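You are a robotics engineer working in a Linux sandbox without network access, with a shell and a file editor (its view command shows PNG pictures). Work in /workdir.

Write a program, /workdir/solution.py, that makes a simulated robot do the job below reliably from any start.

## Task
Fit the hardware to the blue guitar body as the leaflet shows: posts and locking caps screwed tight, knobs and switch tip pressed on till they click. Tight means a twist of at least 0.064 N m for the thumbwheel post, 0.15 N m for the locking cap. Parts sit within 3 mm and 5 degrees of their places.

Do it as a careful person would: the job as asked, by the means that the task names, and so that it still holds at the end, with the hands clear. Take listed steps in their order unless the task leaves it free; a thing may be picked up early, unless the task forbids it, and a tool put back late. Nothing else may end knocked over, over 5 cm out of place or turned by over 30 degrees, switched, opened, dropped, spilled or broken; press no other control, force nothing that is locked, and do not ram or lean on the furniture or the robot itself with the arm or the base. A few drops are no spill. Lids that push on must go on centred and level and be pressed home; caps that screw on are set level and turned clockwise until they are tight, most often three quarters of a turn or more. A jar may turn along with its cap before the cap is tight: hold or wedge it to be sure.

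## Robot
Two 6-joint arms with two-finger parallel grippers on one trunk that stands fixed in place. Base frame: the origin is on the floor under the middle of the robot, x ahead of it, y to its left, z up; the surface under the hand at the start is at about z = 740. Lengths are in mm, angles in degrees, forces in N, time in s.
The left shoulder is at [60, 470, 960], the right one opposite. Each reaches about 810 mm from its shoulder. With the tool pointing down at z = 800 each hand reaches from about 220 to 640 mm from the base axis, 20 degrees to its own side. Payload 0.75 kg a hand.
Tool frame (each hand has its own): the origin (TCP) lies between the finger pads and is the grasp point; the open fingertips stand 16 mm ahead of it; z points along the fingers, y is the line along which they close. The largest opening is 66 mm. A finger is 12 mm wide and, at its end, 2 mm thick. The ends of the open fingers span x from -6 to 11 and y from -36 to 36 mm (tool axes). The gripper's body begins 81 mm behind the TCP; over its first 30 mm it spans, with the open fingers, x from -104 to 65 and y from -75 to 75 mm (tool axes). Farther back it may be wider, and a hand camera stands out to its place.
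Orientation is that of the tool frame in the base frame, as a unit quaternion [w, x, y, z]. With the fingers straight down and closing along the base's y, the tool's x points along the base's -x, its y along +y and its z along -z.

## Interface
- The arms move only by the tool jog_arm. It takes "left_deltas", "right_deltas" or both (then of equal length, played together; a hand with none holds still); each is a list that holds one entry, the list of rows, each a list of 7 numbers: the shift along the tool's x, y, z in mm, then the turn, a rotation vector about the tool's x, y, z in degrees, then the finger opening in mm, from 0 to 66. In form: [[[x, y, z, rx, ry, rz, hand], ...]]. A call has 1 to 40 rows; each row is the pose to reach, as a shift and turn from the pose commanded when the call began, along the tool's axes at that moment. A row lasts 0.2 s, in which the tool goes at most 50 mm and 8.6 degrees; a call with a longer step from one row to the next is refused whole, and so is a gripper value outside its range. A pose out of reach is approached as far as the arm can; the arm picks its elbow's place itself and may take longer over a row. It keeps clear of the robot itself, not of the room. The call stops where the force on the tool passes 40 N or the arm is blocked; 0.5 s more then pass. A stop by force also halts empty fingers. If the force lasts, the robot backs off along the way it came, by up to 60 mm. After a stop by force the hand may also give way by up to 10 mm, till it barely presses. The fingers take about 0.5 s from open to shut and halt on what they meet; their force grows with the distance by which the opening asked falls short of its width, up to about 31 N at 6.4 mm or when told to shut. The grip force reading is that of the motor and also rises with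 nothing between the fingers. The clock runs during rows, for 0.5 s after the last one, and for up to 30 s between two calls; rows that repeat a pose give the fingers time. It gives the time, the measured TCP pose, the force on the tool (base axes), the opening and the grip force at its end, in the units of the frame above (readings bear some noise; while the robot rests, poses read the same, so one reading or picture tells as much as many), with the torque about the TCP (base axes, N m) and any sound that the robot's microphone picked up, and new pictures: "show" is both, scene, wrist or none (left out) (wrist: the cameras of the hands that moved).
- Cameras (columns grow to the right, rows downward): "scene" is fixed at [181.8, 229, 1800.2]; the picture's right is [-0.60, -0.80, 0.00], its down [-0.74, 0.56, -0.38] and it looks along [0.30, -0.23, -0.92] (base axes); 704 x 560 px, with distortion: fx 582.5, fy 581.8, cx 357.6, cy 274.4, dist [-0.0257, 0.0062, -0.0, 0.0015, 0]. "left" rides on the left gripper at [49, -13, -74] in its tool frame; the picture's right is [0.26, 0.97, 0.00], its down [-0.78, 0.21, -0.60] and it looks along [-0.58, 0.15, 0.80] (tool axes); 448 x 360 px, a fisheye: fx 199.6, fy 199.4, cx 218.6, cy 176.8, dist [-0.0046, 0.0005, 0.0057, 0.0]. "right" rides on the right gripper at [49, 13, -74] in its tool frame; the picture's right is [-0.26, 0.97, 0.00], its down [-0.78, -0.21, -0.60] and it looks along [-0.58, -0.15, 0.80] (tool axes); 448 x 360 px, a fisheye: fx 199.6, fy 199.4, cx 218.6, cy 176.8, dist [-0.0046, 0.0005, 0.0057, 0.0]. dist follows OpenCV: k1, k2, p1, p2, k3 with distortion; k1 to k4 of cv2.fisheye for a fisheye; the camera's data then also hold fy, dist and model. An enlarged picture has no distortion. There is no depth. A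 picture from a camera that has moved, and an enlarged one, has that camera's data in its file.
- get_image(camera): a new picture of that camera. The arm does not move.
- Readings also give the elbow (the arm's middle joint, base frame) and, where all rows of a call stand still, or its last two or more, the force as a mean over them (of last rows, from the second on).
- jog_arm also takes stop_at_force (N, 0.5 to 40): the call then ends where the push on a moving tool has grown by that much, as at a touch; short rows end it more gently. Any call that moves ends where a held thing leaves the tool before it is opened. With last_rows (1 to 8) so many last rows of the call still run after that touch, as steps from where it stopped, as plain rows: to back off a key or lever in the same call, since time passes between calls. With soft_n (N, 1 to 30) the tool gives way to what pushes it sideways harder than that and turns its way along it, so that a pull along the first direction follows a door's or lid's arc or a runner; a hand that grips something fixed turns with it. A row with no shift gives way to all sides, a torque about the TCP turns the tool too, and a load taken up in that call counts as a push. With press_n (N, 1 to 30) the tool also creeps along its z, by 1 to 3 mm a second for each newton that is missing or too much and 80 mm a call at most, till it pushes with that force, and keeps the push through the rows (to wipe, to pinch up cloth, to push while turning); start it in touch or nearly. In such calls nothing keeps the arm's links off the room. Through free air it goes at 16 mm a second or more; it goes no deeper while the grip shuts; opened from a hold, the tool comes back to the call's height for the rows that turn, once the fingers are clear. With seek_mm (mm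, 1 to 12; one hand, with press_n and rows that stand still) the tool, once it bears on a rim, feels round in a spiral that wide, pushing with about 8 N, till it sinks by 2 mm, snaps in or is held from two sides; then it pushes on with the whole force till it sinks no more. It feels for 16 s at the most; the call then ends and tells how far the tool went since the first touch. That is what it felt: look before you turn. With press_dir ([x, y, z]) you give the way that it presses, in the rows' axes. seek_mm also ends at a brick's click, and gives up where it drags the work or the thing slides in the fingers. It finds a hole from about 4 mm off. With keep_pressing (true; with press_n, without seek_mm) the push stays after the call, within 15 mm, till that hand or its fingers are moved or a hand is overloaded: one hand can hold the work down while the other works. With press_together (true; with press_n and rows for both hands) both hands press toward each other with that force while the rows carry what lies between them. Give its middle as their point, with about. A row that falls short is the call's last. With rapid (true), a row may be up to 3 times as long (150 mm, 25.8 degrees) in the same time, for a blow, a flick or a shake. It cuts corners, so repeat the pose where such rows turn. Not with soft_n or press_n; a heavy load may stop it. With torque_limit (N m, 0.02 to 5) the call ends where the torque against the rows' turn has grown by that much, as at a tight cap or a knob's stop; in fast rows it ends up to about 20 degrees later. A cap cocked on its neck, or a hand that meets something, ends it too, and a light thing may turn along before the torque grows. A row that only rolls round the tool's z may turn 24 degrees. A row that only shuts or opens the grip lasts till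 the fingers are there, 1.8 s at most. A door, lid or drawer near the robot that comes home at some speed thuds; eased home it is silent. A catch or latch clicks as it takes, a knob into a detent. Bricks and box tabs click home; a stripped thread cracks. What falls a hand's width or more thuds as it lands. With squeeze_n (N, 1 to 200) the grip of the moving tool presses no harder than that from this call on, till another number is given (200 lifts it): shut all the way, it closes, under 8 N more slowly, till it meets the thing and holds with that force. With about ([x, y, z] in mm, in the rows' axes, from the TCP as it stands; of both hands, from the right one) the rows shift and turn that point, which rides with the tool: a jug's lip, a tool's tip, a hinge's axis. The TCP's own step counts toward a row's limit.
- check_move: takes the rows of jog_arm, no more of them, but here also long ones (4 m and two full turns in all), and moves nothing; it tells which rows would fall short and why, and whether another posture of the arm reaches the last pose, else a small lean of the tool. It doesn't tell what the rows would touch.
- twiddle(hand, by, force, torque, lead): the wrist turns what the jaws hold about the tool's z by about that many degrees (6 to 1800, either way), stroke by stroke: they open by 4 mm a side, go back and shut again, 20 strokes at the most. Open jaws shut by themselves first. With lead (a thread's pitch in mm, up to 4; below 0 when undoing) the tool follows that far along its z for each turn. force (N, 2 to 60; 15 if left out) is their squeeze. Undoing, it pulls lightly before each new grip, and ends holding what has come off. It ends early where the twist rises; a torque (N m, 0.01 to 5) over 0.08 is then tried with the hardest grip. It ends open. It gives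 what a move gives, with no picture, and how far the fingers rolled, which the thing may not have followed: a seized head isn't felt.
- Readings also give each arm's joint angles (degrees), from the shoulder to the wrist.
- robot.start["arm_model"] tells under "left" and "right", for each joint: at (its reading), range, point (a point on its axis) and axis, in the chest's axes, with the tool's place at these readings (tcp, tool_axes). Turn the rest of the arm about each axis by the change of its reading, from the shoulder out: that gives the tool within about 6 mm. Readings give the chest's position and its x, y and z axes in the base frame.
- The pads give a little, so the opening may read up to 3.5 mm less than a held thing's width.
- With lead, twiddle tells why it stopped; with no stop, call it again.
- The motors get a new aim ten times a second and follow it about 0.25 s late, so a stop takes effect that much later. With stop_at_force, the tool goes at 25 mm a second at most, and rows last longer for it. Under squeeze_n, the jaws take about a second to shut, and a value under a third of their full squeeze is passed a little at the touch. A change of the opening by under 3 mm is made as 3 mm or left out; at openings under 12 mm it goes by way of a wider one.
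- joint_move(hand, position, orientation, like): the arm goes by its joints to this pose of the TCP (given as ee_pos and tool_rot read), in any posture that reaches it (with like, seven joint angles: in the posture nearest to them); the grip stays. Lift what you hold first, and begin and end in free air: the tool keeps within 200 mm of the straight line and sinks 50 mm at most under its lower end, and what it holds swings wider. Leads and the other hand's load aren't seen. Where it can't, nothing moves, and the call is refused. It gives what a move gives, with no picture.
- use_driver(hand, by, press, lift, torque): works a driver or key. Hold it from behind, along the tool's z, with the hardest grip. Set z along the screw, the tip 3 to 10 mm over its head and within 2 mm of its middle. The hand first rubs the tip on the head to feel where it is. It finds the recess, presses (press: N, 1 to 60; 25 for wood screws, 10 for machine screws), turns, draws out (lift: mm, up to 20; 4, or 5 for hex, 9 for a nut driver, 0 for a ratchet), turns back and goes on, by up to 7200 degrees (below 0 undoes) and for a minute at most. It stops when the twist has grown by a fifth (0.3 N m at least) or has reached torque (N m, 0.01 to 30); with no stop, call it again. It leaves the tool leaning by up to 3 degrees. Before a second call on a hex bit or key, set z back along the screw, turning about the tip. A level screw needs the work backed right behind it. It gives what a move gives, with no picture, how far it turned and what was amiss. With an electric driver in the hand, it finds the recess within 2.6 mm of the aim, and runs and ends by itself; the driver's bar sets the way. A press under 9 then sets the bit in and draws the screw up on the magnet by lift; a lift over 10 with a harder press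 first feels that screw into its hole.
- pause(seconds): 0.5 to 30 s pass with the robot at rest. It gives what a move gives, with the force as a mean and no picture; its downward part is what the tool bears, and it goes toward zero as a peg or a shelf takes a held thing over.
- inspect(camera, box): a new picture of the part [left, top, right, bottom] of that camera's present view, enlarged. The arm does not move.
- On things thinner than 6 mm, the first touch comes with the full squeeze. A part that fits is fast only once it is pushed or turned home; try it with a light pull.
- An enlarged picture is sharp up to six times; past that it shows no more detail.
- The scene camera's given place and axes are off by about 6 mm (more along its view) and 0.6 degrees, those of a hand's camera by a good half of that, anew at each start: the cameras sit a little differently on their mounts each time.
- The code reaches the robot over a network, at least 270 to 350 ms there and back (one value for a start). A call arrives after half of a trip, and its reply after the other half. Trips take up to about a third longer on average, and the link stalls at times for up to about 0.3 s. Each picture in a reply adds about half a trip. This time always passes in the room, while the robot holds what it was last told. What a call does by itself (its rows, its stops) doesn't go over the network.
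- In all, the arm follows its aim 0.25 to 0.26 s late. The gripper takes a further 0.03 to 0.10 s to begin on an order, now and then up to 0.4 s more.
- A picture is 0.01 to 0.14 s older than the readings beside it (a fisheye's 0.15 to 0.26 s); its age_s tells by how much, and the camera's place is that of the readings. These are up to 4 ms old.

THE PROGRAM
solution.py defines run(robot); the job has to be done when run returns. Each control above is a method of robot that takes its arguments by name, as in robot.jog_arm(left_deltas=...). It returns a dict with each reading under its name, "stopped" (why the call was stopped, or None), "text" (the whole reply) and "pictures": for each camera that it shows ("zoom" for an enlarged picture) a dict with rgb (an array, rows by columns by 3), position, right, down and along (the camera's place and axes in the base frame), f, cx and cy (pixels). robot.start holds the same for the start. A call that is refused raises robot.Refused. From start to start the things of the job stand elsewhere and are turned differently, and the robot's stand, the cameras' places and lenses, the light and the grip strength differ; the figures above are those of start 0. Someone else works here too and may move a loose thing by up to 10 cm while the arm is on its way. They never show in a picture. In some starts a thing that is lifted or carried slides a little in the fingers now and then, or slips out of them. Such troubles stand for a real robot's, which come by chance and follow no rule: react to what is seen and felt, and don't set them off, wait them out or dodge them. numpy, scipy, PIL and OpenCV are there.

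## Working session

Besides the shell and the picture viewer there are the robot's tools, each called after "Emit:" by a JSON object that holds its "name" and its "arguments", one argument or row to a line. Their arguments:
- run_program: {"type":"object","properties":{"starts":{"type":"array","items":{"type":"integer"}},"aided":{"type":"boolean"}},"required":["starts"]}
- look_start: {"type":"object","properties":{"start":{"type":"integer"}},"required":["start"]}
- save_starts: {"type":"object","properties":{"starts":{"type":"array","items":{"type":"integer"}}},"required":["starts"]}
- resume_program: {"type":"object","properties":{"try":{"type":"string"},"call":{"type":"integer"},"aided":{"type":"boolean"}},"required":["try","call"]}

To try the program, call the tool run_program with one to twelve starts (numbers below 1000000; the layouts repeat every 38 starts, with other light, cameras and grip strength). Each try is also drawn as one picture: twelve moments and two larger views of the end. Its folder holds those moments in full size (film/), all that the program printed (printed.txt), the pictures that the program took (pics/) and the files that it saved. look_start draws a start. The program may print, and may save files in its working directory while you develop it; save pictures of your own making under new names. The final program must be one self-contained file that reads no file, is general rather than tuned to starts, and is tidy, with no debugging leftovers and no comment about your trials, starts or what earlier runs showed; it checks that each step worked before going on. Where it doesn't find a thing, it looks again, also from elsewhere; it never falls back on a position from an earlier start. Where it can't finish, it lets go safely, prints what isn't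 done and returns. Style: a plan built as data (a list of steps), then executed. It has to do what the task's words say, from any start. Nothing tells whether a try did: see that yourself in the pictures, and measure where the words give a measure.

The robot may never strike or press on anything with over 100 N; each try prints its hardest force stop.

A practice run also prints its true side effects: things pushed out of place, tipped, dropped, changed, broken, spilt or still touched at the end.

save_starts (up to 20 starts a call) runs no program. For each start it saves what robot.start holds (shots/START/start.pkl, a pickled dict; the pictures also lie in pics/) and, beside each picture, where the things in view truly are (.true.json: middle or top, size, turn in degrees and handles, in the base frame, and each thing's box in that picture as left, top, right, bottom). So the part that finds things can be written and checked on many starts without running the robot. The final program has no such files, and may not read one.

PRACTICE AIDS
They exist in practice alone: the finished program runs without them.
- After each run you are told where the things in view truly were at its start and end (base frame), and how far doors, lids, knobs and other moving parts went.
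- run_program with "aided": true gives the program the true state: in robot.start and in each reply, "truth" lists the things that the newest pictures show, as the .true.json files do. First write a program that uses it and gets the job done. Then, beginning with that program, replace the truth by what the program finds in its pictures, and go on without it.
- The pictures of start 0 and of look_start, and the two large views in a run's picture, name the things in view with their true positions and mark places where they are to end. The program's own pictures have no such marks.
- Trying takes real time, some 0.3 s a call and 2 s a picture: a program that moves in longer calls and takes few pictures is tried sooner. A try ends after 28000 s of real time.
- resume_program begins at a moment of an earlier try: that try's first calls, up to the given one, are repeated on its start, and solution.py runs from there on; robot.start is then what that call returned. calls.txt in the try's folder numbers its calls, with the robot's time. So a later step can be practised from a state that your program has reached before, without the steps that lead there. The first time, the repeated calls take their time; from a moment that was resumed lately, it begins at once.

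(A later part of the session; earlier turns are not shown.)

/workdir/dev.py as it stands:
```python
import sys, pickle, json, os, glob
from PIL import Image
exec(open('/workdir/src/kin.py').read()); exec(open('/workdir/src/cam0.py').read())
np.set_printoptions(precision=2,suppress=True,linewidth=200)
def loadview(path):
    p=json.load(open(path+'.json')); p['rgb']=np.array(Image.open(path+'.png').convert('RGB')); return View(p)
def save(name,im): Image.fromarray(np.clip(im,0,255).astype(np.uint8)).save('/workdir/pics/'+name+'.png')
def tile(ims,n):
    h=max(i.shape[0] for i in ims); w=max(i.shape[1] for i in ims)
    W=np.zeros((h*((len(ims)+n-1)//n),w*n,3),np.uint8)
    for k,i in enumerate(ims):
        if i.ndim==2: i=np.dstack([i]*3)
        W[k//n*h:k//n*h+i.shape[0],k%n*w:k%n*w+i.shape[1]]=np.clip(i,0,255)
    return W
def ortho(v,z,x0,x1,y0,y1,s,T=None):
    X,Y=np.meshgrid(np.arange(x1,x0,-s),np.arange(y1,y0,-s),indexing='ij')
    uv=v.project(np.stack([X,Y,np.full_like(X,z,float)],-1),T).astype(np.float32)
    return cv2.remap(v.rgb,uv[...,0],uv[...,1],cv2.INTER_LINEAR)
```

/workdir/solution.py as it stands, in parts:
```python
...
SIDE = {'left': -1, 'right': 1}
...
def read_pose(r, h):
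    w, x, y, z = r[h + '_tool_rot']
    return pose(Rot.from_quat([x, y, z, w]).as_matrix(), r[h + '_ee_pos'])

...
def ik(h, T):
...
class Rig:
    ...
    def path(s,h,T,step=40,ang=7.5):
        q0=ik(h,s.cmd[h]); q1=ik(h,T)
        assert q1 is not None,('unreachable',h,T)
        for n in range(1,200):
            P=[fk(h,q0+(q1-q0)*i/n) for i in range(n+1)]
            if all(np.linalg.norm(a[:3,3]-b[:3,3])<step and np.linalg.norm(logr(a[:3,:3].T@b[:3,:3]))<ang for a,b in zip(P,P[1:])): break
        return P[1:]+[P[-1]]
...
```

Emit:
{"name": "run_program", "arguments": {
  "starts": [0,1,2],
  "aided": true
}}

```text
start 0: the program ran to its end; ended at 115 s after 36 calls; force stops 0; side effects: none; picture: runs/004_start0/film.png
truly, at the start (base frame, mm): black humbucker pickup middle [640.0, 252.0, 758.0], turned -79.0 degrees; pickup ring middle [423.0, 391.0, 752.0], turned 22.0 degrees; cream humbucker pickup middle [637.0, 371.0, 753.0], turned 5.0 degrees; pickup ring middle [402.0, 255.0, 752.0], turned 150.0 degrees; guitar bridge middle [526.0, -266.0, 755.0], turned 77.0 degrees; brass saddle middle [282.0, 307.0, 756.0], turned 144.0 degrees; brass saddle middle [358.0, 346.0, 756.0], turned 12.0 degrees; brass saddle middle [487.0, 353.0, 756.0], turned -94.0 degrees; brass saddle middle [511.0, 242.0, 756.0], turned -165.0 degrees; brass saddle middle [565.0, 346.0, 756.0], turned -38.0 degrees; brass saddle middle [489.0, 276.0, 756.0], turned 59.0 degrees; tailpiece middle [537.0, -325.0, 755.0], turned -70.0 degrees; thumbwheel post middle [640.0, -327.0, 751.0], turned -69.0 degrees; locking cap middle [610.0, -375.0, 755.0], turned 99.0 degrees; thumbwheel post middle [317.0, -303.0, 760.0], turned 66.0 degrees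; locking cap middle [513.0, -434.0, 755.0], turned 47.0 degrees
truly, at the end (base frame, mm): black humbucker pickup middle [640.0, 252.0, 758.0], turned -79.0 degrees; pickup ring middle [423.0, 391.0, 752.0], turned 22.0 degrees; cream humbucker pickup middle [637.0, 371.0, 753.0], turned 5.0 degrees; pickup ring middle [402.0, 255.0, 752.0], turned 150.0 degrees; guitar bridge middle [526.0, -266.0, 755.0], turned 77.0 degrees; brass saddle middle [282.0, 307.0, 756.0], turned 144.0 degrees; brass saddle middle [358.0, 346.0, 756.0], turned 12.0 degrees; brass saddle middle [487.0, 353.0, 756.0], turned -94.0 degrees; brass saddle middle [511.0, 242.0, 756.0], turned -165.0 degrees; brass saddle middle [565.0, 346.0, 756.0], turned -38.0 degrees; brass saddle middle [489.0, 276.0, 756.0], turned 59.0 degrees; tailpiece middle [537.0, -325.0, 755.0], turned -70.0 degrees; thumbwheel post middle [640.0, -327.0, 751.0], turned -69.0 degrees; locking cap middle [610.0, -375.0, 755.0], turned 99.0 degrees; thumbwheel post middle [317.0, -303.0, 760.0], turned 66.0 degrees; locking cap middle [513.0, -434.0, 755.0], turned 47.0 degrees

start 1: the program ran to its end; ended at 106 s after 36 calls; force stops 0; side effects: none; picture: runs/004_start1/film.png
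truly, at the start (base frame, mm): black humbucker pickup middle [686.0, 362.0, 759.0], turned 101.0 degrees; pickup ring middle [673.0, 255.0, 751.0], turned 82.0 degrees; cream humbucker pickup middle [532.0, 272.0, 762.0], turned 50.0 degrees; pickup ring middle [441.0, 283.0, 752.0], turned -171.0 degrees; guitar bridge middle [636.0, -276.0, 755.0], turned -126.0 degrees; brass saddle middle [349.0, 397.0, 756.0], turned 102.0 degrees; brass saddle middle [555.0, 341.0, 756.0], turned -138.0 degrees; brass saddle middle [333.0, 260.0, 756.0], turned 95.0 degrees; brass saddle middle [613.0, 332.0, 756.0], turned -94.0 degrees; brass saddle middle [391.0, 292.0, 756.0], turned 125.0 degrees; brass saddle middle [380.0, 395.0, 756.0], turned -168.0 degrees; tailpiece middle [612.0, -364.0, 755.0], turned 119.0 degrees; thumbwheel post middle [496.0, -355.0, 760.0], turned 52.0 degrees; locking cap middle [385.0, -269.0, 755.0], turned -153.0 degrees; thumbwheel post middle [517.0, -281.0, 760.0], turned -17.0 degrees; locking cap middle [414.0, -433.0, 755.0], turned -66.0 degrees
truly, at the end (base frame, mm): black humbucker pickup middle [686.0, 362.0, 759.0], turned 101.0 degrees; pickup ring middle [673.0, 255.0, 751.0], turned 82.0 degrees; cream humbucker pickup middle [532.0, 272.0, 762.0], turned 50.0 degrees; pickup ring middle [441.0, 283.0, 752.0], turned -171.0 degrees; guitar bridge middle [636.0, -276.0, 755.0], turned -126.0 degrees; brass saddle middle [349.0, 397.0, 756.0], turned 102.0 degrees; brass saddle middle [555.0, 341.0, 756.0], turned -138.0 degrees; brass saddle middle [333.0, 260.0, 756.0], turned 95.0 degrees; brass saddle middle [613.0, 332.0, 756.0], turned -94.0 degrees; brass saddle middle [391.0, 292.0, 756.0], turned 125.0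 degrees; brass saddle middle [380.0, 395.0, 756.0], turned -168.0 degrees; tailpiece middle [612.0, -364.0, 755.0], turned 119.0 degrees; thumbwheel post middle [496.0, -355.0, 760.0], turned 52.0 degrees; locking cap middle [385.0, -269.0, 755.0], turned -153.0 degrees; thumbwheel post middle [517.0, -281.0, 760.0], turned -17.0 degrees; locking cap middle [414.0, -433.0, 755.0], turned -66.0 degrees

start 2: the program ran to its end; ended at 97 s after 36 calls; force stops 0; side effects: none; picture: runs/004_start2/film.png
truly, at the start (base frame, mm): black humbucker pickup middle [646.0, 274.0, 762.0], turned -5.0 degrees; pickup ring middle [411.0, 288.0, 752.0], turned 23.0 degrees; cream humbucker pickup middle [566.0, 159.0, 762.0], turned 14.0 degrees; pickup ring middle [472.0, 180.0, 752.0], turned -90.0 degrees; guitar bridge middle [587.0, -375.0, 755.0], turned -90.0 degrees; brass saddle middle [409.0, 187.0, 756.0], turned 155.0 degrees; brass saddle middle [630.0, 207.0, 756.0], turned 55.0 degrees; brass saddle middle [539.0, 257.0, 756.0], turned -150.0 degrees; brass saddle middle [499.0, 220.0, 756.0], turned 76.0 degrees; brass saddle middle [579.0, 219.0, 756.0], turned 149.0 degrees; brass saddle middle [654.0, 192.0, 756.0], turned 139.0 degrees; tailpiece middle [587.0, -465.0, 755.0], turned -90.0 degrees; thumbwheel post middle [677.0, -433.0, 750.0], turned 142.0 degrees; locking cap middle [550.0, -416.0, 755.0], turned -92.0 degrees; thumbwheel post middle [459.0, -458.0, 760.0], turned 32.0 degrees; locking cap middle [597.0, -549.0, 750.0], turned -142.0 degrees
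truly, at the end (base frame, mm): black humbucker pickup middle [646.0, 274.0, 762.0], turned -5.0 degrees; pickup ring middle [411.0, 288.0, 752.0], turned 23.0 degrees; cream humbucker pickup middle [566.0, 159.0, 762.0], turned 14.0 degrees; pickup ring middle [472.0, 180.0, 752.0], turned -90.0 degrees; guitar bridge middle [587.0, -375.0, 755.0], turned -90.0 degrees; brass saddle middle [409.0, 187.0, 756.0], turned 155.0 degrees; brass saddle middle [630.0, 207.0, 756.0], turned 55.0 degrees; brass saddle middle [539.0, 257.0, 756.0], turned -150.0 degrees; brass saddle middle [499.0, 220.0, 756.0], turned 76.0 degrees; brass saddle middle [579.0, 219.0, 756.0], turned 149.0 degrees; brass saddle middle [654.0, 192.0, 756.0], turned 139.0 degrees; tailpiece middle [587.0, -465.0, 755.0], turned -90.0 degrees; thumbwheel post middle [677.0, -433.0, 750.0], turned 142.0 degrees; locking cap middle [550.0, -416.0, 755.0], turned -92.0 degrees; thumbwheel post middle [459.0, -458.0, 760.0], turned 32.0 degrees; locking cap middle [597.0, -549.0, 750.0], turned -142.0 degrees
```

```bash
cat /tmp/top.txt | cut -c1-100
```

```text
top - 03:57:39 up 17 min,  0 users,  load average: 0.00, 0.01, 0.00
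Tasks: 79 total, 1 running, 78 sleep, 0 d-sleep, 0 stopped, 0 zombie
%Cpu(s):  2.4 us,  0.0 sy,  0.0 ni, 97.6 id,  0.0 wa,  0.0 hi,  0.0 si,  0.0 st 
MiB Mem :   3984.7 total,   3668.4 free,    273.9 used,    256.7 buff/cache     
MiB Swap:      0.0 total,      0.0 free,      0.0 used.   3710.9 avail Mem 

  PID USER      PR  NI    VIRT    RES    SHR S  %CPU  %MEM     TIME+ COMMAND
    1 root      10 -10   64696  12592   9916 S   0.0   0.3   0:04.21 process_a+
    2 root      20   0       0      0      0 S   0.0   0.0   0:00.00 kthreadd
    3 root      20   0       0      0      0 S   0.0   0.0   0:00.00 pool_work+
    4 root       0 -20       0      0      0 I   0.0   0.0   0:00.00 kworker/R+
    5 root       0 -20       0      0      0 I   0.0   0.0   0:00.00 kworker/R+
    6 root       0 -20       0      0      0 I   0.0   0.0   0:00.00 kworker/R+
    7 root       0 -20       0      0      0 I   0.0   0.0   0:00.00 kworker/R+
    8 root       0 -20       0      0      0 I   0.0   0.0   0:00.00 kworker/R+
```

```bash
cd /workdir; python3 -c "
from dev import *
for i in range(3):
    log=pickle.load(open(f'runs/004_start{i}/log.pkl','rb'))
    print(sum(l[3] for l in log), os.path.getmtime(f'runs/004_start{i}/log.pkl')%10000, os.path.getmtime(f'runs/004_start{i}/solution.py')%10000)
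log=pickle.load(open(f'runs/004_start0/log.pkl','rb'))
ims=[]
for n,k,r,t,cmd,tag in log:
    for h in SIDE:
        if h+'_deltas' in k:
            M=read_pose(r,h); print(h,len(k[h+'_deltas'][0]),round(t,1),r['time'],cmd[h][:3,3]-M[:3,3],ik(h,cmd[h])-ik(h,M),r[h+'_ft_force'])
    if tag: ims+= [p['rgb'] for p in r['pictures'].values()]
save('o',tile(ims[:6]+ims[16:22],4))
"
```

```text
238.1378195285797 7708.345012187958 7469.021017074585
214.08838033676147 7686.005011320114 7470.865470409393
204.99703931808472 7676.901010990143 7470.8241314888
right 10 2.9 2.7 [ 0.2 -1.6  2.5] [ 0.11 -0.45 -0.08 -0.63 -0.01  0.25] [3.2, -0.2, 0.9]
left 13 6.8 6.1 [0.72 1.55 3.09] [-0.26 -0.8   0.59  0.11 -0.51 -0.38] [4.0, -4.3, -0.6]
left 9 5.5 8.9 [ 2.9   0.58 -2.06] [-0.32  0.29 -0.14  0.1  -0.12  0.14] [-2.7, 6.5, -1.0]
left 5 5.2 10.9 [-0.78 -1.92 -2.7 ] [ 0.27  0.44 -0.29 -0.28 -0.12  0.53] [-4.4, 7.2, -0.5]
left 7 5.2 13.3 [-1.66  0.55  7.77] [ 0.09 -1.16  0.53  0.05  0.01  0.32] [4.6, -6.0, -0.7]
left 21 9.7 18.5 [-0.35 -0.3  -1.82] [ 0.08  0.41 -0.35 -0.1   0.27 -0.62] [-2.0, 5.7, -0.7]
left 22 11.3 24.0 [0.74 1.76 7.4 ] [-0.09 -1.11  0.45 -0.27 -0.09  0.42] [4.5, -5.5, -0.5]
left 6 7.5 26.2 [ 1.09  0.33 -1.94] [-0.1   0.24 -0.07 -0.02 -0.14 -0.18] [-5.1, 4.9, -1.9]
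left 20 11.1 31.2 [0.81 0.74 8.82] [-0.01 -1.17  0.24 -0.31 -0.13  0.04] [4.1, -3.7, -1.7]
left 13 8.5 34.8 [-0.12 -0.11 -2.34] [ 0.02  0.25 -0.01 -0.01 -0.05  0.28] [-3.8, 7.2, -1.4]
left 13 6.7 38.4 [1.3  1.43 3.85] [-0.15 -0.66  0.23 -0.27 -0.03 -0.04] [3.4, -4.8, -0.6]
left 13 8.0 42.0 [ 2.    0.33 -2.62] [-0.12  0.59 -0.57 -0.18  0.19  0.53] [-4.9, 5.6, -0.5]
left 13 7.2 45.6 [0.87 0.18 8.9 ] [-0.06 -1.08  0.17 -0.07 -0.06 -0.14] [4.4, -5.8, 0.2]
left 13 7.2 49.2 [-0.91 -0.29 -2.98] [-0.03  0.17  0.28  0.35 -0.4  -0.03] [-1.2, 2.1, 0.6]
left 12 5.6 52.6 [-0.16 -0.97 -1.47] [ 0.16  0.35 -0.28 -0.28  0.07  0.17] [-2.6, 5.7, 0.0]
left 5 4.7 54.6 [ 0.49 -0.25 -2.21] [-0.05  0.17  0.11  0.05 -0.28 -0.01] [-0.8, 2.3, -0.2]
left 23 10.2 60.2 [0.37 0.97 3.36] [ 0.09 -0.83  0.32 -0.48 -0.45  0.5 ] [4.4, -2.2, -0.2]
left 19 6.9 64.9 [-1.   1.7  2. ] [ 0.51 -0.4  -0.03 -1.19  0.27  1.23] [2.5, 0.2, -0.5]
left 2 1.5 66.2 [-0.7  1.5  2. ] [ 0.55 -0.42 -0.01 -1.19  0.15  1.28] [2.7, 0.2, -0.1]
right 20 12.2 71.0 [-0.28 -0.93 -1.8 ] [-0.08 -0.25  0.83  0.06 -0.46 -0.59] [-6.8, -4.7, -1.2]
right 10 5.9 74.0 [ 2.63 -1.86  8.77] [-0.24 -1.15  0.17 -0.37 -0.09  0.22] [4.6, 2.7, -1.3]
right 5 6.8 76.0 [-0.43 -1.73  5.01] [-0.03 -0.97  0.43 -0.21 -0.01 -0.16] [2.8, 2.9, -1.4]
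right 10 5.9 79.0 [ 1.55 -0.48 -0.64] [-0.1   0.43 -0.53 -0.19  0.41 -0.21] [-3.4, -1.5, 0.5]
right 12 5.7 82.4 [ 3.    0.53 -0.77] [-0.22  0.18 -0.02  0.05 -0.72  0.12] [-3.6, -4.5, 0.4]
right 9 7.7 85.2 [-0.6  -0.88  6.87] [ 0.1  -1.26  0.69 -0.23 -0.13 -0.26] [3.0, 4.4, -1.5]
right 4 4.5 87.0 [ 1.53  1.77 -2.39] [-0.09  0.43 -0.33  0.25 -0.4  -0.23] [-3.1, -4.2, -0.1]
right 5 5.6 89.0 [ 0.06  0.01 -2.25] [ 0.1   0.35 -0.14 -0.27  0.07 -0.18] [-4.1, -5.6, -0.5]
right 5 6.5 91.0 [0.23 0.56 6.44] [ 0.   -0.89  0.09  0.08 -0.11 -0.27] [3.6, 4.1, -1.8]
right 12 6.7 94.4 [-1.46  0.12 -1.74] [ 0.08  0.16  0.12  0.13  0.05 -0.1 ] [-4.5, -5.9, -0.1]
right 13 7.0 98.0 [ 2.39  1.26 15.13] [-0.1  -1.8   0.82  0.39 -0.92 -0.62] [4.2, 4.5, -0.8]
right 8 6.0 100.6 [-0.64  0.14 10.23] [ 0.12 -1.34  0.55 -0.35 -0.46  0.45] [2.8, 5.1, -0.1]
right 8 5.9 103.2 [ 0.78 -0.02 -1.84] [-0.    0.49 -0.46 -0.16  0.27 -0.11] [-5.3, -3.9, -0.5]
right 7 4.9 105.6 [ 0.55 -1.18  5.07] [-0.01 -0.98  0.37 -0.41 -0.21  0.44] [3.3, 2.6, 0.1]
right 10 5.5 108.6 [ 1.04 -1.79  4.73] [-0.19 -0.97  0.55  0.12 -0.69 -0.38] [3.9, 1.4, -0.5]
right 6 4.9 110.8 [ 1.93 -0.6  -0.49] [-0.17  0.36 -0.58 -0.04  0.37 -0.05] [-4.6, -3.8, 0.2]
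right 14 4.5 114.6 [-0.9 -2.4  2.9] [ 0.36 -0.36 -0.25 -1.18  0.56  0.85] [3.5, 0.5, 0.5]
```

View /workdir/pics/o.png

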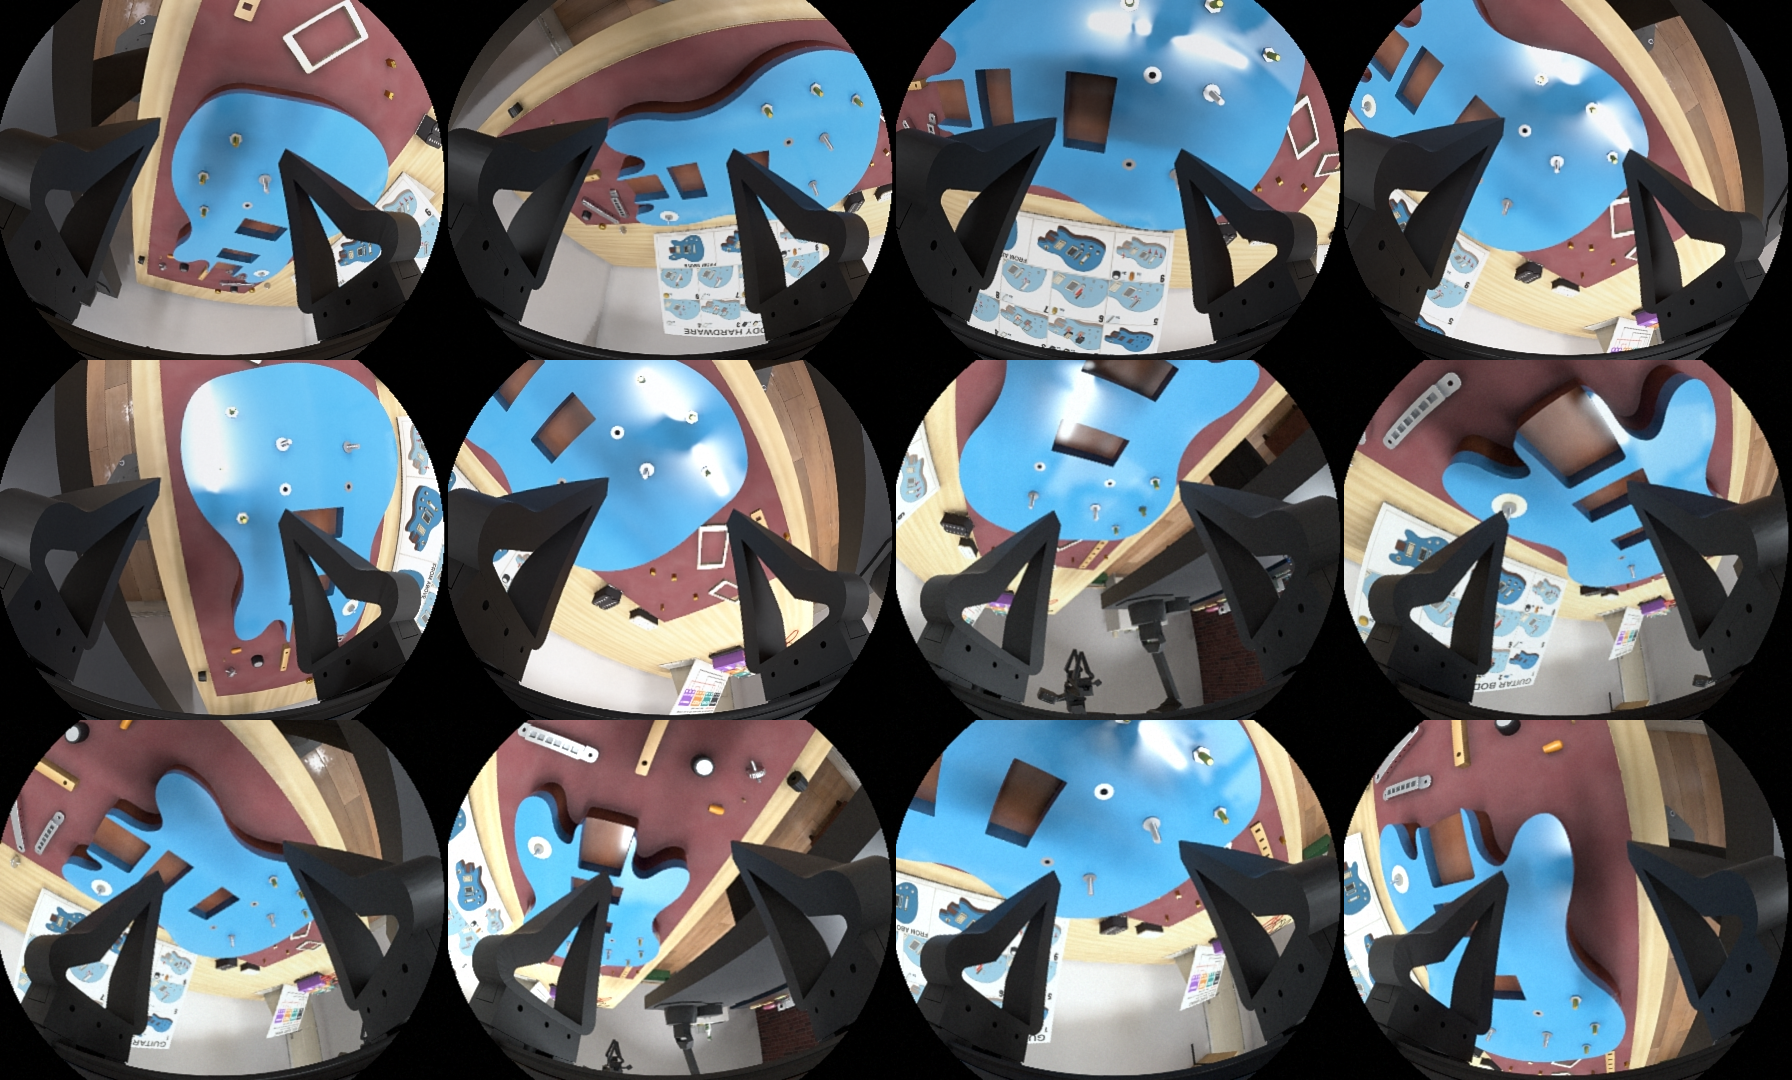

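```bash
cd /workdir; python3 -c "
from dev import *
from scipy.optimize import least_squares
# correct the scene camera of start 0 using the true boxes? just show ortho
v=loadview('runs/003_start0/pics/003_zoom')
im=ortho(v,793,280,620,-230,220,0.33)
for x in range(300,620,50):
    r=int((620-x)/.33); cv2.line(im,(0,r),(12,r),(255,255,0)); cv2.putText(im,str(x),(14,r+4),0,.4,(255,255,0))
for y in range(-200,220,50):
    c=int((220-y)/.33); cv2.line(im,(c,0),(c,12),(255,255,0)); cv2.putText(im,str(y),(c-10,24),0,.4,(255,255,0))
save('o',im)
"
```

```text
(no output)
```

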